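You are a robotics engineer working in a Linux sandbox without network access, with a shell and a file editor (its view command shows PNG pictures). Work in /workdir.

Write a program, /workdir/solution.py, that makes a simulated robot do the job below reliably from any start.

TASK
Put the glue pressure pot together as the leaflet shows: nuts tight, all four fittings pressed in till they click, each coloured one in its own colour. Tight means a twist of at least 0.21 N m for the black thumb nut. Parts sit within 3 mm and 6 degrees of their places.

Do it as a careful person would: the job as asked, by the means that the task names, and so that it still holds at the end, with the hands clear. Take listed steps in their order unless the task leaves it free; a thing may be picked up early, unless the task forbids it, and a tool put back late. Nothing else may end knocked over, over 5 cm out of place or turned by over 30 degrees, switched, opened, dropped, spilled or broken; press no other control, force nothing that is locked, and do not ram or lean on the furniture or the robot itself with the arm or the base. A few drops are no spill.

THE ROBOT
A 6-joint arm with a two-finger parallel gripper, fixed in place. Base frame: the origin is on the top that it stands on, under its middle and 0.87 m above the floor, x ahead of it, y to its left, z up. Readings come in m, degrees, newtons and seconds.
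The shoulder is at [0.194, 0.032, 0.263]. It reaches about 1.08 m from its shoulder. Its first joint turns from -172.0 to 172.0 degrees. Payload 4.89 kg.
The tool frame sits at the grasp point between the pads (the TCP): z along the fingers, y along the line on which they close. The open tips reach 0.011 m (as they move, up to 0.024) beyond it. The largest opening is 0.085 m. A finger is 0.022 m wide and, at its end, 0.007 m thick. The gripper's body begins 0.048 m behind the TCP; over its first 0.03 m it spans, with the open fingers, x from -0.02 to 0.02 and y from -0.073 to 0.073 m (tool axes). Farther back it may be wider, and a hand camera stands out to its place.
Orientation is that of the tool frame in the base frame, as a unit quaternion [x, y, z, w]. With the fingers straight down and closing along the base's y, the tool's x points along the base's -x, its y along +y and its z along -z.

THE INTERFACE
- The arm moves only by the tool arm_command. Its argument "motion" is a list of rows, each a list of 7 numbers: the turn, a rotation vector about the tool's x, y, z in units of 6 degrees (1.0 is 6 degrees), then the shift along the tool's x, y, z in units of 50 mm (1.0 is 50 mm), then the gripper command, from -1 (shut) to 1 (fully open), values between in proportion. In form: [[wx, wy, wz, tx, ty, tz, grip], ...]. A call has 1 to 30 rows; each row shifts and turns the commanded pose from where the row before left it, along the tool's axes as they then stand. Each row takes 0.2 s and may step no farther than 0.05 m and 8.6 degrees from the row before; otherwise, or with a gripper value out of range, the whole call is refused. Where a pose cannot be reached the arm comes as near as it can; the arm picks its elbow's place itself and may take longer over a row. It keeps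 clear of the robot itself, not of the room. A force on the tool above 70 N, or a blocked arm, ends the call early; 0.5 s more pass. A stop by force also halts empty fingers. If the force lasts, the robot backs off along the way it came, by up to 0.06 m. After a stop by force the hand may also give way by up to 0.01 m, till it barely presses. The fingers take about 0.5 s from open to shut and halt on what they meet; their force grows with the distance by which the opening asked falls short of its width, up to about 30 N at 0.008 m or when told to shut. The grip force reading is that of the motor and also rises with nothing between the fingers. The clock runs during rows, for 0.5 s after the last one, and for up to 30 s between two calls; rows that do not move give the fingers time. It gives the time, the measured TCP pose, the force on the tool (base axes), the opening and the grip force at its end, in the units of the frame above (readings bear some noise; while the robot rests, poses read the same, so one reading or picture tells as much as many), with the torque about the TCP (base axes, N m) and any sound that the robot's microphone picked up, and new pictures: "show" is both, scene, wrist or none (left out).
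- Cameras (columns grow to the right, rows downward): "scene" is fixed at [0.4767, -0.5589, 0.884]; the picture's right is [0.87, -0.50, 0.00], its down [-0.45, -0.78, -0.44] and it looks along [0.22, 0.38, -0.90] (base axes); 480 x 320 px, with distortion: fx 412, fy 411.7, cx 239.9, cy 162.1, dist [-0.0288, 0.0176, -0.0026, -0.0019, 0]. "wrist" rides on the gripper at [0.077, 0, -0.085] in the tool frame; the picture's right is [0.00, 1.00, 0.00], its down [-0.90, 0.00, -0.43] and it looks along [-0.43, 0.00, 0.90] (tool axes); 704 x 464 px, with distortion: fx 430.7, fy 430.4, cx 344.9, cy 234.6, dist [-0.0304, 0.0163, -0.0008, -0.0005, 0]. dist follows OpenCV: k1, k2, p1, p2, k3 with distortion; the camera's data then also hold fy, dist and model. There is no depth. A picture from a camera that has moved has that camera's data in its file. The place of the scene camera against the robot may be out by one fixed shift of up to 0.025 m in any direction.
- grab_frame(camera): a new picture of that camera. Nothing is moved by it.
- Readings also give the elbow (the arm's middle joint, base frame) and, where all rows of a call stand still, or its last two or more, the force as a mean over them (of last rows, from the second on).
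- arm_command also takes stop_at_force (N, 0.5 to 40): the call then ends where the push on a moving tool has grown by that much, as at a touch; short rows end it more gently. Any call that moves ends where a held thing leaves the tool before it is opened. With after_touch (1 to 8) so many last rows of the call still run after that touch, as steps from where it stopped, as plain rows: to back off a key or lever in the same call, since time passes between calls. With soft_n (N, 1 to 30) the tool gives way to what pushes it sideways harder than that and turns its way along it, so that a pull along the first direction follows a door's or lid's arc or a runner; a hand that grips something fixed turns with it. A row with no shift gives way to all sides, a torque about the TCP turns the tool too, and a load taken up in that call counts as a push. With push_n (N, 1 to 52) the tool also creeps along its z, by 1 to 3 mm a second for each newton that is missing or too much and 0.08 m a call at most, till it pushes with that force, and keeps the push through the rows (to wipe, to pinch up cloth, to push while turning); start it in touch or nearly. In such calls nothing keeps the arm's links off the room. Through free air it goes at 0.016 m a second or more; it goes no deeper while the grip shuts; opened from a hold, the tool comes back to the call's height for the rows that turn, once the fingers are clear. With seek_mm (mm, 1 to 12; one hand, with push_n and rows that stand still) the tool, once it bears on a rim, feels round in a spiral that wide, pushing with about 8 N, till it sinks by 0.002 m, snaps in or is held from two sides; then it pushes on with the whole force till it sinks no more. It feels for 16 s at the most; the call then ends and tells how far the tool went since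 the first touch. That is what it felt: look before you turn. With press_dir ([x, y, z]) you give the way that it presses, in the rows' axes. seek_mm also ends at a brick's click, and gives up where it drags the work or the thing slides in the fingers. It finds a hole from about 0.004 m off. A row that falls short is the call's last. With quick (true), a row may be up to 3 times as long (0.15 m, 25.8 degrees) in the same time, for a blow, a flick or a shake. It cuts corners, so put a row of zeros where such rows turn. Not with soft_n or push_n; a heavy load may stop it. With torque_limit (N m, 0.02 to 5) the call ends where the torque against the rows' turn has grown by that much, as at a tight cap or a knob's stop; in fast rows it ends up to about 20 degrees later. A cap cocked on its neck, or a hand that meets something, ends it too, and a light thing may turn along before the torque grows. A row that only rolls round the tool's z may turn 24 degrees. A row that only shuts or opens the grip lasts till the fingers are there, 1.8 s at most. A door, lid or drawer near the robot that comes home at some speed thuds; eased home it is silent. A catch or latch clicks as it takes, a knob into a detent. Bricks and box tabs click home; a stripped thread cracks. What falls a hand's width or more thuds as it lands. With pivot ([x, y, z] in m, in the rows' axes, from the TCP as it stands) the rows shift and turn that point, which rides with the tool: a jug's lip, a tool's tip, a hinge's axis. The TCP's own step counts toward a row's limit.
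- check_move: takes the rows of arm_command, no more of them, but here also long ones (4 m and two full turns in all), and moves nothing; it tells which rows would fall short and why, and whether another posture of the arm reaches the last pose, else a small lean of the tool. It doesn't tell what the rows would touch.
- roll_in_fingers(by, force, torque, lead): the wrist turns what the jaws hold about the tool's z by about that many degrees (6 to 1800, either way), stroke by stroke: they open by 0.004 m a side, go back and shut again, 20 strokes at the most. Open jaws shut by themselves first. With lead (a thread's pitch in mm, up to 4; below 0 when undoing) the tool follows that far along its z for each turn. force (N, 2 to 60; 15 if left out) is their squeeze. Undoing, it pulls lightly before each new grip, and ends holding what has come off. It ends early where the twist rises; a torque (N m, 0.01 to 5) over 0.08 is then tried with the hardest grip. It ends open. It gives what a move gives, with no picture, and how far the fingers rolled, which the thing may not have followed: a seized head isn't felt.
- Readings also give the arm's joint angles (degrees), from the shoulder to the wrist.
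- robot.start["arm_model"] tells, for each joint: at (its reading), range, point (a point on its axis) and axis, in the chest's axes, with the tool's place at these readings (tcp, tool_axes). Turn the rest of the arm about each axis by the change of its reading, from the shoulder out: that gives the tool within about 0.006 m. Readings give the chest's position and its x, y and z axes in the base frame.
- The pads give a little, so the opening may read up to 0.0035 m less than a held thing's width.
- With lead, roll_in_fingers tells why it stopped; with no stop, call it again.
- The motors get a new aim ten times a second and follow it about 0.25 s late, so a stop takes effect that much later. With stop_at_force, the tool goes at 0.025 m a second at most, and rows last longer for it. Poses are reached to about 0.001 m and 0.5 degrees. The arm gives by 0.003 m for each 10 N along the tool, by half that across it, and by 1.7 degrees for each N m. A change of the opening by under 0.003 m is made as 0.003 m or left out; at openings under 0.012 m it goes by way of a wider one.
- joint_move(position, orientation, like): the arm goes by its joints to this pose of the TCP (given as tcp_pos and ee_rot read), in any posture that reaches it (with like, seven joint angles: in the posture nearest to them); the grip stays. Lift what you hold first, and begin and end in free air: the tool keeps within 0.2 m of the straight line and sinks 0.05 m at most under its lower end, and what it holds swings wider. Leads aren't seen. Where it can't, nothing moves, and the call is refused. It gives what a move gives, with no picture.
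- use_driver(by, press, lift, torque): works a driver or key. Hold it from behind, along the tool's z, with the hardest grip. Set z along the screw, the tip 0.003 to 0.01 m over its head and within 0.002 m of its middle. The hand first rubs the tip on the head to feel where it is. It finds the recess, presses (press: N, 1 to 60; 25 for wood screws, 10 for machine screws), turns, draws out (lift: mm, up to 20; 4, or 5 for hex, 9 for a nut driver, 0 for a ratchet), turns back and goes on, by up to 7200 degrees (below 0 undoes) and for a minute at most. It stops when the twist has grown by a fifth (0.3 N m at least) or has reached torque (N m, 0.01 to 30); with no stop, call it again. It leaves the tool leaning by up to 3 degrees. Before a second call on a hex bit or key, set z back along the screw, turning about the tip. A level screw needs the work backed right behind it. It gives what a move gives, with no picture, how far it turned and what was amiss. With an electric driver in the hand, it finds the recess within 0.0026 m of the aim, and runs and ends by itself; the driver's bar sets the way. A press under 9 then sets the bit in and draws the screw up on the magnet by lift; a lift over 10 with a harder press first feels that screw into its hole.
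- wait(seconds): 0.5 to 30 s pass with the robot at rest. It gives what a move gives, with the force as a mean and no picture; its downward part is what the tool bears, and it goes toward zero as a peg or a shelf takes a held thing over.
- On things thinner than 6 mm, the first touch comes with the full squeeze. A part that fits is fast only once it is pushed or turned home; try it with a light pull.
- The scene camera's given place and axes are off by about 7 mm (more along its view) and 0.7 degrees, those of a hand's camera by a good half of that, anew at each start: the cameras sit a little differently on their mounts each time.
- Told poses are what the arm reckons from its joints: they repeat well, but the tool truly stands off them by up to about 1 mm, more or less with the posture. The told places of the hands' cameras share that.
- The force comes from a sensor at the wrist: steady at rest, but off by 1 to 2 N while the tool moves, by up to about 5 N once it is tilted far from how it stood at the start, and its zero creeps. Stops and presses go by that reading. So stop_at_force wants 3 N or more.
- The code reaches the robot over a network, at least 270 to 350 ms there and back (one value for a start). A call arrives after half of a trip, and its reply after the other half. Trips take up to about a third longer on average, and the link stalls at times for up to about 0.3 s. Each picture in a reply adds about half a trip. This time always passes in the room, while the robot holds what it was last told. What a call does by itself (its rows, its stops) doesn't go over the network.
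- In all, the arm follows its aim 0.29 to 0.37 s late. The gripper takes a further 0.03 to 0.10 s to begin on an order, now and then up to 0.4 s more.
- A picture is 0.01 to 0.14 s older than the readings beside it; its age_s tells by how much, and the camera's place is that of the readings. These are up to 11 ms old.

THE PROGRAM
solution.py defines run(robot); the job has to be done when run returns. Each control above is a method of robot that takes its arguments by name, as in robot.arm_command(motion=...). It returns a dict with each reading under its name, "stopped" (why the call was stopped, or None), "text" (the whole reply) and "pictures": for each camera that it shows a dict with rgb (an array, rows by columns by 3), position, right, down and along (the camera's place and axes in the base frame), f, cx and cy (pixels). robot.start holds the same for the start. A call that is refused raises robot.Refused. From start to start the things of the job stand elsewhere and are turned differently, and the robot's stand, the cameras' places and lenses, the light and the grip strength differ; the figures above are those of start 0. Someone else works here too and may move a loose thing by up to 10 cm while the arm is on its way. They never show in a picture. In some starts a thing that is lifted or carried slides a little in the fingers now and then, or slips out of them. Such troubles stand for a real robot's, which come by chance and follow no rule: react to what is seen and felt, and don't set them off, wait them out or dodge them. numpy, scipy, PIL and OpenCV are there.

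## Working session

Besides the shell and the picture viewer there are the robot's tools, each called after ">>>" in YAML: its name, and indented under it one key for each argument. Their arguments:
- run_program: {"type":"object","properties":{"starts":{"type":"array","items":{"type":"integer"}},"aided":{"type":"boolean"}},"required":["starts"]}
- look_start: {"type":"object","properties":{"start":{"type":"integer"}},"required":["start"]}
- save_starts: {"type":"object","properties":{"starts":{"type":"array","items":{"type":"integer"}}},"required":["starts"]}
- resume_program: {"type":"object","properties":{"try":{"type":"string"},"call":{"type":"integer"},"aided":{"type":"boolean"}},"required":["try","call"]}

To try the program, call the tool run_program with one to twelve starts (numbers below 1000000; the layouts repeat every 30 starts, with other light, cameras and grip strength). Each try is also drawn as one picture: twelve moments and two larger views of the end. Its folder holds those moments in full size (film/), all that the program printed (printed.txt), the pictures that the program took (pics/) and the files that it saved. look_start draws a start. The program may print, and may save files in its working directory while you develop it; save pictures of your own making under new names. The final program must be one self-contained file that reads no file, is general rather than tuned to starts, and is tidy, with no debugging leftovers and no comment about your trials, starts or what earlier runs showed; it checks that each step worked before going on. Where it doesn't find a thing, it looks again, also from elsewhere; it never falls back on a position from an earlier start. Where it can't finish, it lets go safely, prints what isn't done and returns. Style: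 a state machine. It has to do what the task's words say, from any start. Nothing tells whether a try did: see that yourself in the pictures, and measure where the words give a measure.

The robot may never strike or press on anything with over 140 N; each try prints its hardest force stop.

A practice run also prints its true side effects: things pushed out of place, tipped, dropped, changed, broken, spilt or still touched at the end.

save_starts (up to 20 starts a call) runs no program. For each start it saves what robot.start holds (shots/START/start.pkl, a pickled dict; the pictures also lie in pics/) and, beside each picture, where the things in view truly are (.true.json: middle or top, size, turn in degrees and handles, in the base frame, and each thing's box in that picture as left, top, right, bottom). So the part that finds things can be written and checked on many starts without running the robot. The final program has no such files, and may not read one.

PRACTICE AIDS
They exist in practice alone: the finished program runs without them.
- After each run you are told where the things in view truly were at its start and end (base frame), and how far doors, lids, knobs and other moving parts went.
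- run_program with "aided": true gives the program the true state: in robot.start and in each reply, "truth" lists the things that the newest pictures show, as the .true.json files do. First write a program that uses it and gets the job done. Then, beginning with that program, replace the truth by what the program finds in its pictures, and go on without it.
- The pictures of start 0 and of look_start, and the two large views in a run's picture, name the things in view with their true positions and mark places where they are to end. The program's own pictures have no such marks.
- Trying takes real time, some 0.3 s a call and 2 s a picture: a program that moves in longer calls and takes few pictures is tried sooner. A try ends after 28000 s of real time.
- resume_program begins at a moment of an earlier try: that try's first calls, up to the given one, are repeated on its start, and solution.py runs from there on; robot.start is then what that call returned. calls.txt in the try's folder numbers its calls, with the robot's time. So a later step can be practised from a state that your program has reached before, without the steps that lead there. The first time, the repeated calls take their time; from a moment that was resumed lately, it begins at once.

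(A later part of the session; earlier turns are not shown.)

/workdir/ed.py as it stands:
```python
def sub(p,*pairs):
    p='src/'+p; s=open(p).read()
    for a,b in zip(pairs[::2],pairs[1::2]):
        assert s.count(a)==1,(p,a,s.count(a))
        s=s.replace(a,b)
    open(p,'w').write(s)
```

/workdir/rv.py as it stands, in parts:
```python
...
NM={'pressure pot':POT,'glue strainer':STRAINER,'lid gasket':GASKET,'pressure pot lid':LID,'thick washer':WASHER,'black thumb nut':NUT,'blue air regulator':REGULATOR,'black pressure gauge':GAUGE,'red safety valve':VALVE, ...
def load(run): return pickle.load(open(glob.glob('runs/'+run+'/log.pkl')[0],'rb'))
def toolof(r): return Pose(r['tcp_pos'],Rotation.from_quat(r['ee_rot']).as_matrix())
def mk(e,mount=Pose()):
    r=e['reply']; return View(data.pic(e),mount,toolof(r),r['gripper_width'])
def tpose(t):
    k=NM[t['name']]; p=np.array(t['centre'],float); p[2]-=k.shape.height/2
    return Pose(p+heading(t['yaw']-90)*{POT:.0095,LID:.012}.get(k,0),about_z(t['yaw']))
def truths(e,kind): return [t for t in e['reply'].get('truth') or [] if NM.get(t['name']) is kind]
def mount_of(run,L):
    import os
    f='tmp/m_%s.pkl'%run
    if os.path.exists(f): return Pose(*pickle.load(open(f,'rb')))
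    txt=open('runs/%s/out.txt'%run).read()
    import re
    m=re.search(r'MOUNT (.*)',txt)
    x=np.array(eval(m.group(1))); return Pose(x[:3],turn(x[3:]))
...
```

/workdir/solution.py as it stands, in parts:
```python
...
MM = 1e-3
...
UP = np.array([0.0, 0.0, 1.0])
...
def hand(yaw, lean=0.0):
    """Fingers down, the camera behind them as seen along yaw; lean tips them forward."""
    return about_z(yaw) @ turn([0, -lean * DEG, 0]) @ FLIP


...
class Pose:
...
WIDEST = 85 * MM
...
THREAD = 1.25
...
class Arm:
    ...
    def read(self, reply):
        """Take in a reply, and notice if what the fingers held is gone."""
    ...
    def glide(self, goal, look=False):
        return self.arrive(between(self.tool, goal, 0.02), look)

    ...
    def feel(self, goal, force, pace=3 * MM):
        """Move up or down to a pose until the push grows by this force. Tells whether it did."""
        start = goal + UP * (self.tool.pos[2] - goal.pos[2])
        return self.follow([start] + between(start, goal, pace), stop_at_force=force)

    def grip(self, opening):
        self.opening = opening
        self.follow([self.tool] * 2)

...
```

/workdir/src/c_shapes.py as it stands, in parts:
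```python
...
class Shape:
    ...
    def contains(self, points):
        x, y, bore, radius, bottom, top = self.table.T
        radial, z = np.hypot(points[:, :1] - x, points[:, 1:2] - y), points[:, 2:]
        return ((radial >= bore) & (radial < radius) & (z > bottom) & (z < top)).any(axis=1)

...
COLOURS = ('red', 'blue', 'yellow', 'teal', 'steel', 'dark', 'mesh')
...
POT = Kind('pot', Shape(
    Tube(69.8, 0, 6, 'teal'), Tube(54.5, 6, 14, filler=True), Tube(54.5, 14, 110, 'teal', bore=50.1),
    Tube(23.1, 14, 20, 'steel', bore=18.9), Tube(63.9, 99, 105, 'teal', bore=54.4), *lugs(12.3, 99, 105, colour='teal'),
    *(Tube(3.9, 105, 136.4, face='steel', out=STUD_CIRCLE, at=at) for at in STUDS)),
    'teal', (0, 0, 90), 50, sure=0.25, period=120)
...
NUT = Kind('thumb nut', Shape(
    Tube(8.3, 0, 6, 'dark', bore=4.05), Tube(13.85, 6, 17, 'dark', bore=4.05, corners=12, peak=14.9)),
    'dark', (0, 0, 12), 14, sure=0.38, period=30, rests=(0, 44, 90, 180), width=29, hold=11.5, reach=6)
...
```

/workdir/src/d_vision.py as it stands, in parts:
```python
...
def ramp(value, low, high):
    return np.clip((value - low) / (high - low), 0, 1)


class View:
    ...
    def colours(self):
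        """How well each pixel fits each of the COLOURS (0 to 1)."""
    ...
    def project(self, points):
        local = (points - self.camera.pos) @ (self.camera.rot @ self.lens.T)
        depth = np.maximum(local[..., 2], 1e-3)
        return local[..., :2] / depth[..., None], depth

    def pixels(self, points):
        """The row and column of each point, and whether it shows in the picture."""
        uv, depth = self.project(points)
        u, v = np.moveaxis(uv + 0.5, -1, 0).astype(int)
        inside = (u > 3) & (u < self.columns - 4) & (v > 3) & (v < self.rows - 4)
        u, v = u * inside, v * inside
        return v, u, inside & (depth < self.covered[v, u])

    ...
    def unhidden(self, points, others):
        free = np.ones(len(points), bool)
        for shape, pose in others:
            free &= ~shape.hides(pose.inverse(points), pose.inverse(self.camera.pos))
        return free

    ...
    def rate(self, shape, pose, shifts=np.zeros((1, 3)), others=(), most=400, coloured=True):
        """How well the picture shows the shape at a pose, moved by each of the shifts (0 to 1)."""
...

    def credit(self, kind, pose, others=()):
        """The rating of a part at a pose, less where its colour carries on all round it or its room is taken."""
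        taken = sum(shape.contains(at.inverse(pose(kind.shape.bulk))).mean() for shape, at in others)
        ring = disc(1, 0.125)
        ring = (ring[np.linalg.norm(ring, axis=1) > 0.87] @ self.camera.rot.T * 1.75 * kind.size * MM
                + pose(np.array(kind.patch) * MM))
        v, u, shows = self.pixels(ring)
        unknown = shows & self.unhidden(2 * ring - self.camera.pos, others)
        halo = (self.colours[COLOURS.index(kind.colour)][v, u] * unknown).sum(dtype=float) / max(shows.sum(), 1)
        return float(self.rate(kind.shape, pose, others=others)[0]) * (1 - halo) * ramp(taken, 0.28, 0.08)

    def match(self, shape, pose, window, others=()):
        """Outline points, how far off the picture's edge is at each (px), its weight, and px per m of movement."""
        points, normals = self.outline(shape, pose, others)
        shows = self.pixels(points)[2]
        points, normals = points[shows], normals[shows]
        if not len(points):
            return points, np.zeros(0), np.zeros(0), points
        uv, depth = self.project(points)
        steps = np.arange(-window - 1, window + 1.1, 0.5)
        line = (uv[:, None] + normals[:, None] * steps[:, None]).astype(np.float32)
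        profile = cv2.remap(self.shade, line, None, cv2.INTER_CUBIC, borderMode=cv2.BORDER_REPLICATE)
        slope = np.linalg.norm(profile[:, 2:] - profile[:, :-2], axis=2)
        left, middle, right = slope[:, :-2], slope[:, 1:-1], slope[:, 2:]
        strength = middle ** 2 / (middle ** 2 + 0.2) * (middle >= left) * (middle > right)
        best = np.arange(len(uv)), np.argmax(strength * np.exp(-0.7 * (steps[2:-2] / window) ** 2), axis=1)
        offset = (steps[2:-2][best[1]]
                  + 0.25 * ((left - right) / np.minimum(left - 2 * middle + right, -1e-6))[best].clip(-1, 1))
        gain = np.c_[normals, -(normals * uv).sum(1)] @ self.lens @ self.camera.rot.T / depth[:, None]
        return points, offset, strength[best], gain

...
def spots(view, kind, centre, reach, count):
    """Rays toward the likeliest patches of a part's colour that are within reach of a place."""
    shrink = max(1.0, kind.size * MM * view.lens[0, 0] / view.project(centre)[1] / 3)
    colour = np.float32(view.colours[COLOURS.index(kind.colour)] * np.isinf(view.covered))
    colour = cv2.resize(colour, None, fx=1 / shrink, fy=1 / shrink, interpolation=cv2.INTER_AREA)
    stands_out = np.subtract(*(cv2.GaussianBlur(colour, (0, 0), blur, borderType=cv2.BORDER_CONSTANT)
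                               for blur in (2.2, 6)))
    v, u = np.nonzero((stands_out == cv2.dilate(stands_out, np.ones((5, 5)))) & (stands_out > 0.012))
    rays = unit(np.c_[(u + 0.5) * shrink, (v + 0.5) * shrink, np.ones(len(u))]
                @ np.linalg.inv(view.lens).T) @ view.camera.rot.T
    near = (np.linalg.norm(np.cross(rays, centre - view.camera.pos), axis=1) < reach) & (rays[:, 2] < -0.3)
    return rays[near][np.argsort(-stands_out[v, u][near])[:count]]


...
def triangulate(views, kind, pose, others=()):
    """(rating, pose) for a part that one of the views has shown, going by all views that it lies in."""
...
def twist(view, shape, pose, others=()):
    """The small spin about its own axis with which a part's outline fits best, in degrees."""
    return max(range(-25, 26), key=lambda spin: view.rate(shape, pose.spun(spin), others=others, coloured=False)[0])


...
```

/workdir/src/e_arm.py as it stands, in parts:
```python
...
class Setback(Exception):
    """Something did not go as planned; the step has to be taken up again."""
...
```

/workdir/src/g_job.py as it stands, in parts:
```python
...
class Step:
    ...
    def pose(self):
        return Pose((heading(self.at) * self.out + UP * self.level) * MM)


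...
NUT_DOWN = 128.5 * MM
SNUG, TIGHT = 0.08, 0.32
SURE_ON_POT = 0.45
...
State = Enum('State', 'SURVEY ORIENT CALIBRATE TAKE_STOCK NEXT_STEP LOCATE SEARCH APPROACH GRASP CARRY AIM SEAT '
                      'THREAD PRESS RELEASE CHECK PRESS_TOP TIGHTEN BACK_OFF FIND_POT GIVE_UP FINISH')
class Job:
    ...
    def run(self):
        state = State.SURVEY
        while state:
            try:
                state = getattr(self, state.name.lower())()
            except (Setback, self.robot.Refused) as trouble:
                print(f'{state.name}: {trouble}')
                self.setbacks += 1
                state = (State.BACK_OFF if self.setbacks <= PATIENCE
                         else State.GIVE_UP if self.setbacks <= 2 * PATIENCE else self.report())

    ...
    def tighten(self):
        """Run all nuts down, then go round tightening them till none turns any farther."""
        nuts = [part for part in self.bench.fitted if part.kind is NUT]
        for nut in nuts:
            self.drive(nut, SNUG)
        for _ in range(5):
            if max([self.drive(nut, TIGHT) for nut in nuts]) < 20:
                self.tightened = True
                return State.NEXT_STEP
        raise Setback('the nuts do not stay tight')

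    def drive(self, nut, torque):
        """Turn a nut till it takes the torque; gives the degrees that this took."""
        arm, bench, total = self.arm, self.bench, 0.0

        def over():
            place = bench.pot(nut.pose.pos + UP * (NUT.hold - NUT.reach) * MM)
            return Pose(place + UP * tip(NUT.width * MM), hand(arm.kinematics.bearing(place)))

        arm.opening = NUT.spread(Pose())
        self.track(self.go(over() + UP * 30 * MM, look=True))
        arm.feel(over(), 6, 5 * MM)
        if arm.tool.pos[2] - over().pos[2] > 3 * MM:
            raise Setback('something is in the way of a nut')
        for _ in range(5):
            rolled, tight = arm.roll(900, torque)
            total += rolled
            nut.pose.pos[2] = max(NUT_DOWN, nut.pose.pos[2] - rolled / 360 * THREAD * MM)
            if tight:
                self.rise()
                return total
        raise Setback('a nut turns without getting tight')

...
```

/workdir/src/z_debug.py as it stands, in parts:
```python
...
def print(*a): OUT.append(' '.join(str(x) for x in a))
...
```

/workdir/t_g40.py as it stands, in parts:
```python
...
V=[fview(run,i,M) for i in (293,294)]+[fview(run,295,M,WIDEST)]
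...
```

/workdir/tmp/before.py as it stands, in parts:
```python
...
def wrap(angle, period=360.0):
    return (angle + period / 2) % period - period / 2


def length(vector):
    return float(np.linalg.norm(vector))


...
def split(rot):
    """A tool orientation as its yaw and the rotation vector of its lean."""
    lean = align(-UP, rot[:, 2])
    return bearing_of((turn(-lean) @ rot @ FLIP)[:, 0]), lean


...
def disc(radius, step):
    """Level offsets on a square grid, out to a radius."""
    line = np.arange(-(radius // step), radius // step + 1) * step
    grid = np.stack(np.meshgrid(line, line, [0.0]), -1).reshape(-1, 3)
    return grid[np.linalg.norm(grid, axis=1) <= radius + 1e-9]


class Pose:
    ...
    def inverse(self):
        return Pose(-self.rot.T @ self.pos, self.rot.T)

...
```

```bash
cd /workdir && grep -n "roll\|^[0-9]* .* s [a-z_]*$" runs/024_start45/calls.txt | grep roll | awk '{printf "%s %s; ", $1,$2}'; echo; grep -c roll runs/024_start4*/calls.txt; grep -h -A22 "roll" runs/023_start22/out.txt | grep roll | cut -c1-150 | head -30
```

```text
137:137 630.0; 138:138 693.8; 139:139 709.8; 143:143 782.5; 144:144 846.1; 145:145 862.3; 149:149 934.6; 150:150 1001.0; 151:151 1016.9; 155:155 1037.8; 159:159 1060.0; 163:163 1081.5; 167:167 1101.4; 171:171 1124.3; 175:175 1145.2; 179:179 1165.3; 183:183 1184.7; 187:187 1205.7; 191:191 1226.0; 195:195 1245.7; 199:199 1266.4; 203:203 1287.2; 207:207 1307.0; 211:211 1329.1; 217:217 1355.9; 221:221 1375.4; 225:225 1395.3; 229:229 1415.9; 233:233 1436.2; 237:237 1458.4; 241:241 1478.3; 245:245 1497.8; 249:249 1517.5; 
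runs/024_start40/calls.txt:15
runs/024_start41/calls.txt:12
runs/024_start42/calls.txt:15
runs/024_start43/calls.txt:12
runs/024_start44/calls.txt:15
runs/024_start45/calls.txt:33
runs/024_start46/calls.txt:12
runs/024_start47/calls.txt:15
      roll 900.0 None [0.04, 0.09, -0.02] [0.6, -0.3, 0.4]
      roll 900.0 None [0.08, 0.12, -0.01] [0.7, -0.5, 0.2]
      roll 104.0 the twist at the wrist rose to the torque asked for [0.0, 0.07, -0.01] [0.5, 0.0, 0.3]
      roll 900.0 None [-0.03, 0.01, -0.01] [0.1, 0.2, 0.8]
      roll 900.0 None [0.05, -0.03, -0.01] [-0.3, -0.3, 0.2]
      roll 105.0 the twist at the wrist rose to the torque asked for [0.07, -0.04, -0.03] [-0.3, -0.4, 1.1]
      roll 900.0 None [0.16, -0.1, -0.02] [-0.7, -1.1, 0.7]
      roll 900.0 None [0.01, 0.04, -0.02] [0.1, -0.1, 0.4]
      roll 104.0 the twist at the wrist rose to the torque asked for [0.05, -0.04, -0.02] [-0.4, -0.4, 0.8]
      roll 0.0 the twist at the wrist rose to the torque asked for [0.16, -0.03, -0.01] [-0.3, -1.0, 0.8]
      roll 34.0 the twist at the wrist rose to the torque asked for [0.07, -0.02, 0.0] [-0.2, -0.5, 0.7]
      roll 17.0 the twist at the wrist rose to the torque asked for [0.06, 0.04, -0.02] [0.2, -0.4, 0.7]
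      roll 7.0 the twist at the wrist rose to the torque asked for [0.07, -0.07, -0.01] [-0.5, -0.4, -0.2]
      roll 5.0 the twist at the wrist rose to the torque asked for [0.1, -0.12, -0.03] [-0.9, -0.7, 0.8]
      roll 26.0 the twist at the wrist rose to the torque asked for [0.12, -0.08, -0.01] [-0.5, -0.8, 0.2]
      roll 8.0 the twist at the wrist rose to the torque asked for [0.1, 0.02, -0.01] [0.2, -0.7, 0.3]
      roll 8.0 the twist at the wrist rose to the torque asked for [0.13, -0.08, -0.02] [-0.7, -1.1, 1.2]
      roll 33.0 the twist at the wrist rose to the torque asked for [0.1, -0.01, -0.02] [-0.2, -0.7, 0.5]
      roll 7.0 the twist at the wrist rose to the torque asked for [0.14, -0.04, -0.02] [-0.3, -0.9, 0.3]
      roll 8.0 the twist at the wrist rose to the torque asked for [0.19, 0.04, -0.02] [0.2, -1.4, -0.3]
      roll 0.0 the twist at the wrist rose to the torque asked for [0.12, -0.07, 0.0] [-0.6, -0.9, 0.6]
```

```bash
cd /workdir && export OMP_NUM_THREADS=1 OPENBLAS_NUM_THREADS=1 && cat > t_tight.py <<'EOF'
from rv import *
for run in sys.argv[1:]:
    L=load(run); seq={}
    for i,e in enumerate(L):
        if e['call']!='roll_in_fingers': continue
        p=np.array(e['reply']['tcp_pos']); key=min(seq,key=lambda k:length(k-p[:2]),default=None)
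        if key is None or length(key-p[:2])>.02: key=tuple(p[:2]); seq[key]=[]
        def yaw(rng):
            for j in rng:
                T=[t for t in truths(L[j],NUT) if length((t['centre']-p)[:2])<.01]
                if T and L[j]['reply']['pictures']: return T[0]['yaw'],T[0]['centre'][2]
            return None,None
        y0=yaw(range(i,0,-1)); y1=yaw(range(i+1,len(L)))
        if e['kw']['torque']>.1:
            tool=split(toolof(L[i-1]['reply']).rot)[0]
            seq[key].append('%.0f(%s,%s)'%(e['reply']['fingers rolled'],'?' if y1[0] is None else '%.0f'%wrap(y0[0]-y1[0]),'%.0f'%((y0[0]-tool)%30)))
    print(run,' | '.join(' '.join(s) for s in seq.values()))
EOF
python t_tight.py 023_start2{2,3,4,5,6,7,8,9} 022_start1{4,5,6,7} 021_start1{0,1,2,9}; python - <<'EOF'
import pickle
L=pickle.load(open('/workdir/runs/023_start22/log.pkl','rb'))
R=[e for e in L if e['call']=='roll_in_fingers']
for e in R[9:12]: print(e['kw'],e['reply']['text'][:900],'\n')
EOF
```

```text
023_start22 0(2,17) 7(4,15) 8(3,11) 7(4,8) | 34(24,23) 5(18,29) 8(3,11) 8(1,8) | 17(34,0) 26(3,26) 33(5,23) 0(0,18)
023_start23 0(-8,24) 12(-6,2) | 81(104,24) 0(0,9) | 28(44,20) 0(0,6)
023_start24 10(3,11) | 19(34,24) | 19(38,9)
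023_start25 0(5,10) 16(1,4) | 9(31,8) 0(1,8) | 43(33,11) 9(3,8)
023_start26 0(11,26) 1(3,14) 9(1,11) | 31(43,13) 20(3,30) 0(0,27) | 18(26,13) 8(5,16) 9(3,11)
023_start27 8(24,4) 9(2,10) | 19(36,18) 1(4,13) | 53(29,24) 8(17,25)
023_start28 40(18,5) 0(1,17) | 8(27,15) 0(4,18) | 8(28,19) 0(5,20)
023_start29 9(21,27) 16(2,6) | 40(22,24) 0(14,2) | 40(32,15) 9(4,13)
022_start14 0(7,21) 8(3,13) | 7(26,13) 7(3,17) | 44(25,19) 0(2,23)
022_start15 0(3,15) | 18(38,2) | 9(33,6)
022_start16 
022_start17 0(6,20) 8(3,14) | 43(27,22) 0(8,25) | 18(34,13) 0(4,8)
021_start10 
021_start11 0(-6,14) 16(1,20) | 23(42,10) 0(-3,28) | 18(34,9) 16(1,5)
021_start12 20(7,19) 34(4,13) 0(-1,9) 42(4,9) 0(0,5) | 53(26,21) 0(5,25) 0(1,20) 0(1,19) 0(2,18) | 9(32,21) 9(2,19) 20(0,17) 19(0,17) 19(1,18)
021_start19 
{'by': 900, 'force': 20, 'torque': 0.32, 'lead': 1.25} t: 1059.3
tcp_pos: [0.7663, -0.1705, 0.0285]
ee_rot: [0.184, 0.983, 0.002, -0.001]
wrist_force: [-0.3, -1.0, 0.8]
mean force: [-0.43, -0.7, 0.58]
wrist_torque: [0.16, -0.03, -0.01]
gripper_width: 0.0428
grasp_force: 0.1
joint angles: [-24.3, 50.1, 0.0, 82.4, 132.3, 89.8, -3.1]
elbow: [0.3602, -0.128, 0.536]
chest position: [0.0001, 0.0, 0.2631]
chest axes: [[1.0, 0.0, 0.0], [0.0, 1.0, 0.0], [0.0, 0.0, 1.0]]
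fingers rolled: 0.0
strokes: 2
stopped: the twist at the wrist rose to the torque asked for 

{'by': 900, 'force': 20, 'torque': 0.32, 'lead': 1.25} t: 1082.6
tcp_pos: [0.6349, -0.1755, 0.0289]
ee_rot: [0.084, 0.996, -0.001, 0.0]
wrist_force: [-0.2, -0.5, 0.7]
mean force: [-0.25, -0.54, 0.35]
wrist_torque: [0.07, -0.02, 0.0]
gripper_width: 0.0448
grasp_force: 0.0
joint angles: [-29.8, 38.7, 0.0, 107.1, 145.8, 90.1, -20.1]
elbow: [0.2941, -0.126, 0.5951]
chest position: [0.0001, 0.0, 0.2631]
chest axes: [[1.0, 0.0, 0.0], [0.0, 1.0, 0.0], [0.0, 0.0, 1.0]]
fingers rolled: 34.0
strokes: 2
stopped: the twist at the wrist rose to the torque asked for 

{'by': 900, 'force': 20, 'torque': 0.32, 'lead': 1.25} t: 1104.3
tcp_pos: [0.7048, -0.2871, 0.0283]
ee_rot: [0.421, 0.907, -0.001, 0.002]
wrist_force: [0.2, -0.4, 0.7]
mean force: [0.14, -0.39, 0.72]
wrist_torque: [0.06, 0.04, -0.02]
gripper_width: 0.0428
grasp_force: 0.1
joint angles: [-34.9, 48.0, 0.0, 87.1, 135.3, 90.1, 14.9]
elbow: [0.3229, -0.1751, 0.5479]
chest position: [0.0001, 0.0, 0.2631]
chest axes: [[1.0, 0.0, 0.0], [0.0, 1.0, 0.0], [0.0, 0.0, 1.0]]
fingers rolled: 17.0
strokes: 2
stopped: the twist at the wrist rose to the torque asked for 
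```

```bash
cd /workdir && export OMP_NUM_THREADS=1 OPENBLAS_NUM_THREADS=1 && cat > t_tight2.py <<'EOF'
from rv import *
for run in sys.argv[1:]:
    L=load(run); print(run); P=[]
    for i,e in enumerate(L):
        if e['call']=='roll_in_fingers':
            p=np.array(e['reply']['tcp_pos'][:2])
            if not any(length(p-q)<.02 for q in P): P.append(p)
    for i,e in enumerate(L):
        if e['tag'] not in ('tighten','end'): continue
        if e['call']=='roll_in_fingers':
            print('      roll nut',int(np.argmin([length(q-e['reply']['tcp_pos'][:2]) for q in P])),e['kw']['torque'],e['reply']['fingers rolled'],e['reply'].get('strokes'),'z %.4f'%e['reply']['tcp_pos'][2],(e['reply']['stopped'] or '')[-25:])
        elif e['reply']['pictures']:
            print(i,[([(t['yaw'],t['centre'][2]) for t in truths(e,NUT) if length(t['centre'][:2]-q)<.01] or [None])[0] for q in P],[t['yaw'] for t in truths(e,POT)])
EOF
python t_tight2.py 023_start23 021_start11
```

```text
023_start23
155 [(142.0, 0.014), (142.0, 0.014), (143.0, 0.014)] [-38.0]
      roll nut 0 0.08 900.0 7 z 0.0323 
      roll nut 0 0.08 900.0 7 z 0.0299 
      roll nut 0 0.08 161.0 4 z 0.0298 e to the torque asked for
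161 [(-19.0, 0.007), (143.0, 0.014), (144.0, 0.014)] [-38.0]
      roll nut 1 0.08 900.0 7 z 0.0319 
      roll nut 1 0.08 900.0 7 z 0.0297 
      roll nut 1 0.08 44.0 2 z 0.0295 e to the torque asked for
167 [(-19.0, 0.007), (94.0, 0.008), (143.0, 0.014)] [-38.0]
      roll nut 2 0.08 900.0 7 z 0.0322 
      roll nut 2 0.08 900.0 7 z 0.0288 
      roll nut 2 0.08 82.0 3 z 0.0286 e to the torque asked for
173 [(-19.0, 0.007), (94.0, 0.008), (27.0, 0.007)] [-38.0]
      roll nut 0 0.32 0.0 2 z 0.0272 e to the torque asked for
177 [(-11.0, 0.007), (94.0, 0.008), (27.0, 0.007)] [-38.0]
      roll nut 1 0.32 81.0 3 z 0.0282 e to the torque asked for
181 [(-11.0, 0.007), (-10.0, 0.007), (27.0, 0.007)] [-38.0]
      roll nut 2 0.32 28.0 2 z 0.0286 e to the torque asked for
185 [(-11.0, 0.007), (-10.0, 0.007), (-17.0, 0.007)] [-38.0]
      roll nut 0 0.32 12.0 2 z 0.0274 e to the torque asked for
189 [(-5.0, 0.007), (-10.0, 0.007), (-17.0, 0.007)] [-38.0]
      roll nut 1 0.32 0.0 2 z 0.0279 e to the torque asked for
193 [(-5.0, 0.007), (-10.0, 0.007), (-17.0, 0.007)] [-38.0]
      roll nut 2 0.32 0.0 2 z 0.0284 e to the torque asked for
259 [(-5.0, 0.007), (-10.0, 0.007), (-17.0, 0.007)] [-38.0]
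021_start11
174 [(-179.0, 0.014), (129.0, 0.014), (128.0, 0.014)] [-22.0]
      roll nut 0 0.08 900.0 7 z 0.0334 
      roll nut 0 0.08 900.0 7 z 0.0316 
      roll nut 0 0.08 106.0 3 z 0.0311 e to the torque asked for
180 [(30.0, 0.007), (129.0, 0.014), (128.0, 0.014)] [-21.0]
      roll nut 1 0.08 900.0 7 z 0.0327 
      roll nut 1 0.08 900.0 7 z 0.0306 
      roll nut 1 0.08 105.0 3 z 0.0304 e to the torque asked for
186 [(30.0, 0.007), None, (128.0, 0.014)] [-22.0]
      roll nut 2 0.08 900.0 7 z 0.0326 
      roll nut 2 0.08 900.0 7 z 0.0299 
      roll nut 2 0.08 106.0 3 z 0.0299 e to the torque asked for
192 [(30.0, 0.007), (16.0, 0.007), (16.0, 0.007)] [-22.0]
      roll nut 0 0.32 0.0 2 z 0.0289 e to the torque asked for
196 [(36.0, 0.007), (16.0, 0.007), (16.0, 0.007)] [-22.0]
      roll nut 1 0.32 23.0 2 z 0.0286 e to the torque asked for
200 [(36.0, 0.007), None, (15.0, 0.007)] [-22.0]
      roll nut 2 0.32 18.0 2 z 0.0295 e to the torque asked for
204 [(36.0, 0.007), (-26.0, 0.007), (-19.0, 0.007)] [-22.0]
      roll nut 0 0.32 16.0 2 z 0.0287 e to the torque asked for
208 [(35.0, 0.007), (-26.0, 0.007), (-19.0, 0.007)] [-22.0]
      roll nut 1 0.32 0.0 2 z 0.0286 e to the torque asked for
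212 [(35.0, 0.007), None, (-19.0, 0.007)] [-22.0]
      roll nut 2 0.32 16.0 2 z 0.0283 e to the torque asked for
384 [(35.0, 0.007), (-23.0, 0.007), (-20.0, 0.007)] [-22.0]
```

```bash
cd /workdir && python - <<'EOF'
import pickle
L=pickle.load(open('/workdir/runs/023_start23/log.pkl','rb'))
for i in range(170,200): print(i,L[i]['call'],L[i]['tag'],L[i]['reply']['t'],L[i]['reply']['tcp_pos'],L[i]['reply']['gripper_width'])
EOF
sed -n 192,199p runs/023_start23/calls.txt; head -3 runs/023_start23/calls.txt; grep -n MOUNT runs/023_start23/out.txt; python - <<'EOF'
import pickle
L=pickle.load(open('/workdir/runs/023_start23/log.pkl','rb'))
print([t for t in L[193]['reply']['truth'] if 'nut' in t['name']]); print(L[193]['reply'].keys()); print(L[0]['reply'].keys())
EOF
```

```text
170 roll_in_fingers tighten 1137.0 [0.7676, -0.2972, 0.0288] 0.0428
171 roll_in_fingers tighten 1151.9 [0.7673, -0.2974, 0.0286] 0.0421
172 arm_command tighten 1153.4 [0.7672, -0.2975, 0.0587] 0.0421
173 arm_command tighten 1159.4 [0.7867, -0.1665, 0.0576] 0.0421
174 arm_command tighten 1162.3 [0.7857, -0.1671, 0.0273] 0.0421
175 roll_in_fingers tighten 1174.5 [0.7858, -0.1666, 0.0272] 0.0449
176 arm_command tighten 1176.1 [0.7858, -0.1666, 0.0576] 0.0449
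177 arm_command tighten 1179.5 [0.6646, -0.2165, 0.0572] 0.0449
178 arm_command tighten 1182.2 [0.6642, -0.2169, 0.0281] 0.0449
179 roll_in_fingers tighten 1197.4 [0.6642, -0.2158, 0.0282] 0.0421
180 arm_command tighten 1199.0 [0.6639, -0.2159, 0.0577] 0.0421
181 arm_command tighten 1204.5 [0.7672, -0.297, 0.0575] 0.0416
182 arm_command tighten 1207.3 [0.7672, -0.2969, 0.0283] 0.0416
183 roll_in_fingers tighten 1221.4 [0.7664, -0.2971, 0.0286] 0.0439
184 arm_command tighten 1223.0 [0.7668, -0.2972, 0.0575] 0.0439
185 arm_command tighten 1226.5 [0.786, -0.167, 0.0582] 0.0439
186 arm_command tighten 1229.3 [0.786, -0.1665, 0.0272] 0.0439
187 roll_in_fingers tighten 1242.3 [0.7859, -0.1663, 0.0274] 0.0449
188 arm_command tighten 1243.9 [0.7857, -0.1664, 0.0572] 0.0449
189 arm_command tighten 1247.3 [0.6646, -0.217, 0.0574] 0.0449
190 arm_command tighten 1250.0 [0.6642, -0.2164, 0.0277] 0.0449
191 roll_in_fingers tighten 1262.7 [0.6644, -0.2161, 0.0279] 0.0439
192 arm_command tighten 1264.3 [0.6642, -0.216, 0.0575] 0.0439
193 arm_command tighten 1267.8 [0.7672, -0.2973, 0.0574] 0.0437
194 arm_command tighten 1270.5 [0.767, -0.297, 0.0281] 0.0437
195 roll_in_fingers tighten 1283.7 [0.7673, -0.2967, 0.0284] 0.0449
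196 arm_command tighten 1285.4 [0.7674, -0.2967, 0.0578] 0.0449
197 arm_command locate 1288.8 [0.905, -0.2945, 0.0181] 0.0499
198 arm_command locate 1294.1 [0.9069, -0.2904, 0.0175] 0.0499
199 arm_command approach 1298.6 [0.9042, -0.2924, 0.0202] 0.0347
192 1264.3 s arm_command
193 1267.8 s arm_command
194 1270.5 s arm_command
195 1283.7 s roll_in_fingers
196 1285.4 s arm_command
197 1288.8 s arm_command
198 1294.1 s arm_command
199 1298.6 s arm_command
1 4.1 s arm_command
2 15.4 s arm_command
3 19.4 s arm_command
3:calibrate strainer #17 t125 c44.7 s0.78 s0.75 s0.77 s0.75 s0.75 floor -122.9 MOUNT [-0.0005, -0.00253, 0.00569, -5e-05, 0.00548, 0.00361]
[{'name': 'black thumb nut', 'centre': [0.768, -0.296, 0.007], 'size': [0.03, 0.03, 0.017], 'yaw': -17.0, 'tilt': 0, 'foot_top_z': [-0.001, 0.016]}, {'name': 'black thumb nut', 'centre': [0.664, -0.215, 0.007], 'size': [0.03, 0.03, 0.017], 'yaw': -10.0, 'tilt': 0, 'foot_top_z': [-0.001, 0.016]}, {'name': 'black thumb nut', 'centre': [0.786, -0.166, 0.007], 'size': [0.03, 0.03, 0.017], 'yaw': -5.0, 'tilt': 0, 'foot_top_z': [-0.001, 0.016]}]
dict_keys(['stopped', 'text', 't', 'tcp_pos', 'ee_rot', 'wrist_force', 'mean force', 'wrist_torque', 'gripper_width', 'grasp_force', 'joint angles', 'elbow', "joints allow a turn about the tool's z of", 'chest position', 'chest axes', 'truth', 'pictures'])
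dict_keys(['stopped', 'text', 't', 'tcp_pos', 'ee_rot', 'wrist_force', 'wrist_torque', 'gripper_width', 'grasp_force', 'joint angles', 'elbow', 'chest position', 'chest axes', 'truth', 'pictures', 'arm_model'])
```

```bash
cd /workdir && cat src/[a-g]_*.py > solution.py && cat >> solution.py <<'EOF'


def run(robot):
    st = robot.start
    tool = Pose(st['tcp_pos'], Rotation.from_quat(st['ee_rot']).as_matrix())
    arm = Arm.__new__(Arm); arm.robot = robot; arm.opening, arm.holding, arm.clicked, arm.mount = 0.044, 0.0, False, Pose()
    class K: used = np.array([1, 1, 0, 1, 1, 1, 1], bool)
    arm.kinematics = K; arm.read(st)
    def yaw_of(p):
        r = robot.arm_command(motion=[[0] * 6 + [2 * arm.opening / WIDEST - 1]] * 2, show='both')
        T = [t for t in r['truth'] if 'nut' in t['name'] and length(np.array(t['centre'][:2]) - p) < .01]
        return (T[0]['yaw'] if T else None), r['wrist_torque'][2]
    for p in ([0.7858, -0.1665], [0.6642, -0.2162], [0.7672, -0.2969]):
        p = np.array(p)
        arm.glide(Pose(np.r_[p, 0.075], hand(-20)))
        y, _ = yaw_of(p)
        goal = Pose(np.r_[p, 0.028], hand(-20 + wrap(y + 15 + 20, 30)))
        arm.glide(goal + UP * 0.03); arm.feel(goal, 6, 5 * MM)
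        z0 = yaw_of(p)[1]
        arm.grip(0); out = ['w%.1f' % (arm.width / MM), '%s/%.2f' % (y, z0)]
        for k in range(16):
            yy, tz = yaw_of(p); out.append('%s:%.2f' % (yy, tz - z0))
            if abs(tz - z0) > 0.45: break
            robot.arm_command(motion=[[0, 0, 1.5 / 6, 0, 0, 0, -1]], show='none')
        print(' '.join(out))
        arm.read(robot.arm_command(motion=[[0] * 6 + [0.05]] * 2, show='none')); arm.opening = 0.044
        arm.glide(arm.tool + UP * 0.045)
EOF
python -c "import solution"
```

```text
(no output)
```

>>> resume_program:
  try: "023_start23"
  call: 196
  aided: true

```text
start 23: the program ran to its end; ended at 1465 s after 113 calls; force stops 0; side effects: none; picture: runs/025_start23/film.png
truly, at the start (base frame, m): pressure pot middle [0.747, -0.218, -0.061], turned -34.0 degrees; glue strainer middle [0.848, -0.354, -0.084], turned -43.0 degrees; lid gasket middle [0.977, -0.413, -0.118], turned -43.0 degrees; pressure pot lid middle [0.544, 0.029, -0.107], turned -45.0 degrees; thick washer middle [0.584, -0.12, -0.118], turned -45.0 degrees; thick washer middle [0.628, -0.076, -0.118], turned -45.0 degrees; thick washer middle [0.672, -0.032, -0.118], turned -45.0 degrees; black thumb nut middle [0.405, -0.033, -0.113], turned -45.0 degrees; black thumb nut middle [0.453, -0.081, -0.113], turned -45.0 degrees; black thumb nut middle [0.501, -0.129, -0.113], turned -45.0 degrees; blue air regulator middle [0.793, -0.419, -0.089], turned -43.0 degrees; black pressure gauge middle [0.856, -0.477, -0.097], turned -43.0 degrees; red safety valve middle [0.918, -0.535, -0.095], turned -43.0 degrees; brass riser pipe middle [0.905, -0.291, -0.068], turned -43.0 degrees; lid board middle [0.536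, -0.03, -0.126], turned -45.0 degrees
truly, at the end (base frame, m): pressure pot middle [0.745, -0.219, -0.061], turned -39.0 degrees; glue strainer middle [0.74, -0.227, -0.078], turned -54.0 degrees; lid gasket middle [0.74, -0.227, -0.021], turned -142.0 degrees; pressure pot lid middle [0.747, -0.218, -0.002], turned -39.0 degrees; thick washer middle [0.768, -0.297, -0.005], turned -35.0 degrees; black thumb nut middle [0.767, -0.297, 0.007], turned -32.0 degrees; black thumb nut middle [0.664, -0.215, 0.007], turned -18.0 degrees; black thumb nut middle [0.787, -0.167, 0.007], turned -19.0 degrees; blue air regulator middle [0.793, -0.419, -0.089], turned -43.0 degrees; black pressure gauge middle [0.856, -0.477, -0.097], turned -43.0 degrees; red safety valve middle [0.918, -0.535, -0.095], turned -43.0 degrees; brass riser pipe middle [0.905, -0.291, -0.068], turned -43.0 degrees; fittings board middle [0.913, -0.415, -0.111], turned -43.0 degrees; pressure pot leaflet middle [0.961, 0.011, 0.003], turned -38.0 degrees; lid board middle [0.536, -0.03, -0.126], turned -45.0 degrees; yellow cloth middle [1.157, -0.298, -0.114], its own corners [[1.128, -0.333, -0.111], [1.225, -0.393, -0.129], [1.09, -0.297, -0.119], [1.131, -0.224, -0.125]], 23% lying open
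w28.8 -5.0/0.02 -5.0:-0.10 -4.0:-0.16 -4.0:-0.19 -4.0:0.03 -4.0:-0.08 -5.0:0.01 -6.0:0.23 -7.0:0.31 -8.0:0.23 -9.0:0.33 -11.0:0.32 -12.0:0.27 -13.0:0.23 -15.0:0.35 -16.0:0.37 -17.0:0.33
w28.8 -10.0/0.03 -10.0:-0.12 -10.0:-0.09 -9.0:-0.09 -9.0:-0.05 -9.0:-0.01 -10.0:0.27 -11.0:0.17 -12.0:0.12 -13.0:0.33 -14.0:0.42 -15.0:0.12 -17.0:0.25 -18.0:0.46
w28.8 -18.0/0.02 -18.0:-0.09 -17.0:0.02 -17.0:-0.04 -17.0:-0.19 -17.0:0.15 -18.0:0.13 -19.0:0.23 -20.0:0.13 -21.0:0.29 -22.0:0.21 -24.0:0.31 -25.0:0.34 -27.0:0.32 -28.0:0.29 -29.0:0.37 -30.0:0.26
```

```bash
cd /workdir && cat src/[a-g]_*.py > solution.py && cat >> solution.py <<'EOF'


def run(robot):
    st = robot.start
    arm = Arm.__new__(Arm); arm.robot = robot; arm.opening, arm.holding, arm.clicked, arm.mount = 0.044, 0.0, False, Pose()
    class K: used = np.array([1, 1, 0, 1, 1, 1, 1], bool)
    arm.kinematics = K; arm.read(st)
    def still(show='none'):
        return robot.arm_command(motion=[[0] * 6 + [2 * arm.opening / WIDEST - 1]] * 1, show=show)
    def yaw_of(p):
        r = still('both')
        T = [t for t in r['truth'] if 'nut' in t['name'] and length(np.array(t['centre'][:2]) - p) < .01]
        P = [t['yaw'] for t in r['truth'] if t['name'] == 'pressure pot']
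        return (T[0]['yaw'] if T else None), P and P[0]
    def heard(r): return [l for l in r['text'].splitlines() if l.startswith('heard')]
    for n, p in enumerate(([0.7858, -0.1665], [0.6642, -0.2162], [0.7672, -0.2969])):
        p = np.array(p)
        arm.glide(Pose(np.r_[p, 0.075], hand(-20)))
        y, _ = yaw_of(p)
        goal = Pose(np.r_[p, 0.028], hand(-20 + wrap(y + 15 + 20, 30)))
        arm.glide(goal + UP * 0.03); arm.feel(goal, 6, 5 * MM)
        z0 = still()['wrist_torque'][2]; out = ['nut %d at %s' % (n, y)]
        if n == 0:
            arm.grip(0)
            for way, count in ((-1, 12), (1, 24)):
                for k in range(count):
                    r = robot.arm_command(motion=[[0, 0, way * 1.25 / 6, 0, 0, 0, -1]] * 4, show='none')
                    tz = [r['wrist_torque'][2] - z0] + [still()['wrist_torque'][2] - z0 for _ in range(4)]
                    out.append('%s:%.2f/%.2f%s' % (yaw_of(p)[0], tz[0], np.mean(tz), heard(r) or ''))
                    if np.mean(tz) > 0.8: break
            out.append(str(yaw_of(p)))
            arm.read(robot.arm_command(motion=[[0] * 6 + [0.05]] * 2, show='none')); arm.opening = 0.044
        else:
            for tq in ((0.4, 0.4, 0.5, 0.5, 0.6, 0.6) if n == 1 else (0.5, 0.5, 0.7, 0.9, 1.2)):
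                r = robot.roll_in_fingers(by=200, force=20, torque=tq, lead=THREAD); arm.read(r); arm.opening = arm.width
                out.append('\n %.2f: rolled %s %s %s %s' % (tq, r['fingers rolled'], yaw_of(p), (r['stopped'] or '')[-40:], heard(r) or ''))
        print(' '.join(out))
        arm.glide(arm.tool + UP * 0.045)
EOF
python -c "import solution"
```

```text
(no output)
```

>>> resume_program:
  try: "023_start23"
  call: 196
  aided: true

```text
start 23: the program ran to its end; ended at 1807 s after 259 calls; force stops 0; side effects: none; picture: runs/026_start23/film.png
truly, at the start (base frame, m): pressure pot middle [0.747, -0.218, -0.061], turned -34.0 degrees; glue strainer middle [0.848, -0.354, -0.084], turned -43.0 degrees; lid gasket middle [0.977, -0.413, -0.118], turned -43.0 degrees; pressure pot lid middle [0.544, 0.029, -0.107], turned -45.0 degrees; thick washer middle [0.584, -0.12, -0.118], turned -45.0 degrees; thick washer middle [0.628, -0.076, -0.118], turned -45.0 degrees; thick washer middle [0.672, -0.032, -0.118], turned -45.0 degrees; black thumb nut middle [0.405, -0.033, -0.113], turned -45.0 degrees; black thumb nut middle [0.453, -0.081, -0.113], turned -45.0 degrees; black thumb nut middle [0.501, -0.129, -0.113], turned -45.0 degrees; blue air regulator middle [0.793, -0.419, -0.089], turned -43.0 degrees; black pressure gauge middle [0.856, -0.477, -0.097], turned -43.0 degrees; red safety valve middle [0.918, -0.535, -0.095], turned -43.0 degrees; brass riser pipe middle [0.905, -0.291, -0.068], turned -43.0 degrees; lid board middle [0.536, -0.03, -0.126], turned -45.0 degrees
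truly, at the end (base frame, m): pressure pot middle [0.745, -0.221, -0.061], turned -40.0 degrees; lid gasket middle [0.739, -0.229, -0.021], turned -143.0 degrees; pressure pot lid middle [0.747, -0.22, -0.002], turned -40.0 degrees; thick washer middle [0.787, -0.17, -0.005], turned -16.0 degrees; thick washer middle [0.765, -0.299, -0.005], turned -36.0 degrees; black thumb nut middle [0.765, -0.299, 0.007], turned -47.0 degrees; black thumb nut middle [0.787, -0.17, 0.007], turned -34.0 degrees; blue air regulator middle [0.793, -0.419, -0.089], turned -43.0 degrees; black pressure gauge middle [0.856, -0.477, -0.097], turned -43.0 degrees; red safety valve middle [0.918, -0.535, -0.095], turned -43.0 degrees; brass riser pipe middle [0.905, -0.291, -0.068], turned -43.0 degrees; fittings board middle [0.913, -0.415, -0.111], turned -43.0 degrees; pressure pot leaflet middle [0.961, 0.011, 0.003], turned -38.0 degrees; lid board middle [0.536, -0.03, -0.126], turned -45.0 degrees; yellow cloth middle [1.157, -0.298, -0.114], its own corners [[1.128, -0.333, -0.111], [1.225, -0.393, -0.129], [1.09, -0.297, -0.119], [1.131, -0.224, -0.125]], 23% lying open
nut 0 at -5.0 1.0:-0.26/-0.17 7.0:-0.15/-0.09 14.0:-0.16/-0.12 20.0:-0.13/-0.09 25.0:-0.11/-0.08 31.0:-0.07/-0.05 37.0:-0.06/-0.05 42.0:-0.05/-0.04 47.0:-0.05/-0.03 52.0:-0.03/-0.02 58.0:-0.06/-0.04 63.0:-0.02/-0.00 58.0:0.00/-0.01 53.0:0.01/0.00 47.0:0.01/-0.01 43.0:0.03/0.00 38.0:0.03/0.01 33.0:0.03/0.01 28.0:0.02/-0.01 23.0:0.10/0.03 18.0:0.11/0.06 13.0:0.17/0.08 8.0:0.22/0.10 3.0:0.30/0.12 -2.0:0.24/0.11 -6.0:0.33/0.20 -11.0:0.52/0.30 -16.0:0.56/0.28 -20.0:0.71/0.36 -25.0:0.73/0.39 -29.0:0.88/0.50 -31.0:0.69/0.44 -32.0:0.59/0.38 -33.0:0.53/0.30 -34.0:0.50/0.37 -34.0:0.45/0.29 (-34.0, -40.0)
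nut 1 at -11.0 
 0.40: rolled 8.0 (-13.0, -40.0) t the wrist rose to the torque asked for  
 0.40: rolled 0.0 (-16.0, -40.0) t the wrist rose to the torque asked for  
 0.50: rolled 0.0 (-20.0, -40.0) t the wrist rose to the torque asked for  
 0.50: rolled 0.0 (-25.0, -40.0) t the wrist rose to the torque asked for  
 0.60: rolled 0.0 (-30.0, -40.0) t the wrist rose to the torque asked for  
 0.60: rolled 0.0 (-32.0, -40.0) t the wrist rose to the torque asked for 
nut 2 at -19.0 
 0.50: rolled 8.0 (-27.0, -39.0) t the wrist rose to the torque asked for  
 0.50: rolled 0.0 (-31.0, -39.0) t the wrist rose to the torque asked for  
 0.70: rolled 0.0 (-42.0, -39.0) t the wrist rose to the torque asked for  
 0.90: rolled 156.0 (-46.0, -39.0) t the wrist rose to the torque asked for  
 1.20: rolled 200.0 (-47.0, -40.0)
```

```bash
cd /workdir && export OMP_NUM_THREADS=1 OPENBLAS_NUM_THREADS=1 && python - <<'EOF'
from ed import sub
s=open('src/d_vision.py').read()
a=s.index('    def credit(self'); b=s.index('    def match(self')
new='''    def halo(self, kind, pose, others):
        """How far the very tint of a part's patch carries on all round it (0 to 1)."""
        offsets = disc(1.75, 1.75 / 8)
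        apart = np.linalg.norm(offsets, axis=1)
        points = offsets @ self.camera.rot.T * kind.size * MM + pose(np.array(kind.patch) * MM)
        v, u, shows = self.pixels(points)
        colour, tint = self.colours[COLOURS.index(kind.colour)][v, u].astype(float) * shows, self.tint[v, u]
        own = np.average(tint, axis=0, weights=colour * (apart < 1) + 1e-9)
        alike = colour * ramp(np.linalg.norm(tint - own, axis=1), 0.22, 0.12)
        ring = shows & (apart > 1.52)
        return (alike[ring] * self.unhidden(2 * points[ring] - self.camera.pos, others)).sum() / max(ring.sum(), 1)

    def credit(self, kind, pose, others=()):
        """The rating of a part at a pose, less where it does not stand out or its room is taken."""
        taken = sum(shape.contains(at.inverse(pose(kind.shape.bulk))).mean() for shape, at in others)
        rating = float(self.rate(kind.shape, pose, others=others)[0])
        return rating * (1 - self.halo(kind, pose, others)) * ramp(taken, 0.28, 0.08)

'''
open('src/d_vision.py','w').write(s[:a]+new+s[b:])
sub('d_vision.py','''    shrink = max(1.0, kind.size * MM * view.lens[0, 0] / view.project(centre)[1] / 3)
''','''    depth = max(view.project(centre)[1], 0.6 * length(centre - view.camera.pos), 0.05)
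    shrink = max(1.0, kind.size * MM * view.lens[0, 0] / depth / 3)
''')
sub('g_job.py','SNUG, TIGHT = 0.08, 0.32','SNUG, TIGHT = 0.08, 0.4',
'''        """Run all nuts down, then go round tightening them till none turns any farther."""
        nuts = [part for part in self.bench.fitted if part.kind is NUT]
        for nut in nuts:
            self.drive(nut, SNUG)
        for _ in range(5):
            if max([self.drive(nut, TIGHT) for nut in nuts]) < 20:
                self.tightened = True
                return State.NEXT_STEP
        raise Setback('the nuts do not stay tight')
''','''        """Run all nuts down, tighten them, and go round once more to see that each still takes the twist."""
        nuts = [part for part in self.bench.fitted if part.kind is NUT]
        for torque, nut in itertools.product((SNUG, TIGHT), nuts):
            self.drive(nut, torque)
        if max(self.drive(nut, TIGHT) for nut in nuts) > 120:
            raise Setback('a nut did not stay tight')
        self.tightened = True
        return State.NEXT_STEP
''',
'''"""Turn a nut till it takes the torque; gives the degrees that this took."""''','''"""Turn a nut till it takes the torque; gives the degrees that the fingers rolled."""''',
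'except (Setback, self.robot.Refused) as trouble:','except (Setback, self.robot.Refused, ValueError, cv2.error) as trouble:')
EOF
python t_g40.py | head -6 | cut -c1-200
cat > t_home.py <<'EOF'
# old and new credit of true parts in the home locate views
from rv import *
def old(self,kind,pose,others):
    ring = disc(1, 0.125)
    ring = ring[np.linalg.norm(ring, axis=1) > 0.87] @ self.camera.rot.T * 1.75 * kind.size * MM + pose(np.array(kind.patch) * MM)
    v, u, shows = self.pixels(ring)
    unknown = shows & self.unhidden(2 * ring - self.camera.pos, others)
    return (self.colours[COLOURS.index(kind.colour)][v, u] * unknown).sum(dtype=float) / max(shows.sum(), 1)
R={}
for run in sys.argv[1:]:
    L=load(run); M=mount_of(run,L); i=0
    for i in range(2,len(L)):
        if L[i]['tag']=='approach' and L[i-1]['tag']=='locate':
            j=i-1; E=[]
            while L[j]['tag']=='locate':
                if L[j]['reply']['pictures']: E.append(L[j])
                j-=1
            if L[j]['tag']=='search' or len(E)!=2: continue
            kind=[x for x in NM.values() if x.name==L[i]['name']][0]; V=[mk(e,M) for e in E]
            T=[t for t in truths(E[0],kind) if t['tilt']<3 and t['centre'][2]<-.05]
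            if not T: continue
            p=min((tpose(t) for t in T),key=lambda p:length(V[0].project(p.pos)[0]-[345,235]))
            others=[(kind.holder,p)] if kind.holder else []
            r,p=triangulate(V,kind,p,others)
            R.setdefault(kind.name,[]).append((np.mean([v.rate(kind.shape,p,others=others)[0] for v in V]),np.mean([v.rate(kind.shape,p,others=others)[0]*(1-old(v,kind,p,others)) for v in V]),r,kind.sure))
for k,x in R.items():
    x=np.array(x); print('%-15s n%3d sure %.2f'%(k,len(x),x[0,3]),' | '.join('%s %.2f %.2f %.2f'%(n,*np.percentile(x[:,j],[0,10,50])) for j,n in enumerate(('raw','old','new'))))
EOF
(python t_home.py $(ls runs | grep -E '^(019|02[0-3])_') > tmp/home.txt &  python t_false.py all $(ls runs | grep -E '^(021)_') > tmp/false_new.txt; wait); cat tmp/home.txt; cat tmp/false_new.txt
```

```text
[ 2.12511339 -0.7777247  -1.9712328 ] [ 0.21859376 -0.41923408  0.23429119]
identify 0.8827586713758384
0.8827586713758384 [ 0.85790599 -0.4716282  -0.11884593]
edge [0.90188445] both [0.88715093] credit 0.8871509306000229 sup 0.8880257301563038 [(np.float64(0.88), array([ 0.858, -0.472, -0.119]), 0), (np.float64(0.03), array([ 0.86 , -0.566, -0.109]), 0)]
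edge [0.88631054] both [0.87836641] credit 0.8783664121516539 sup 0.8391779608054637 [(np.float64(0.07), array([ 0.77 , -0.479, -0.128]), 0), (np.float64(0.03), array([ 0.891, -0.582, -0.113]), 0)]
edge [0.87100627] both [0.81677039] credit 0.8167703902473052 sup 0.710562242026761 [(np.float64(0.82), array([ 0.857, -0.472, -0.119]), 0), (np.float64(0.1), array([ 0.804, -0.368, -0.121]), 0)]
Still running in the background as job /tmp/bash_jobs.1000/edc5c4f5fcb1 (pid 7964).Traceback (most recent call last):
  File "/workdir/t_home.py", line 11, in <module>
    L=load(run); M=mount_of(run,L); i=0
  File "/workdir/rv.py", line 6, in load
    def load(run): return pickle.load(open(glob.glob('runs/'+run+'/log.pkl')[0],'rb'))
                                           ~~~~~~~~~~~~~~~~~~~~~~~~~~~~~~~~~^^^
IndexError: list index out of range
```

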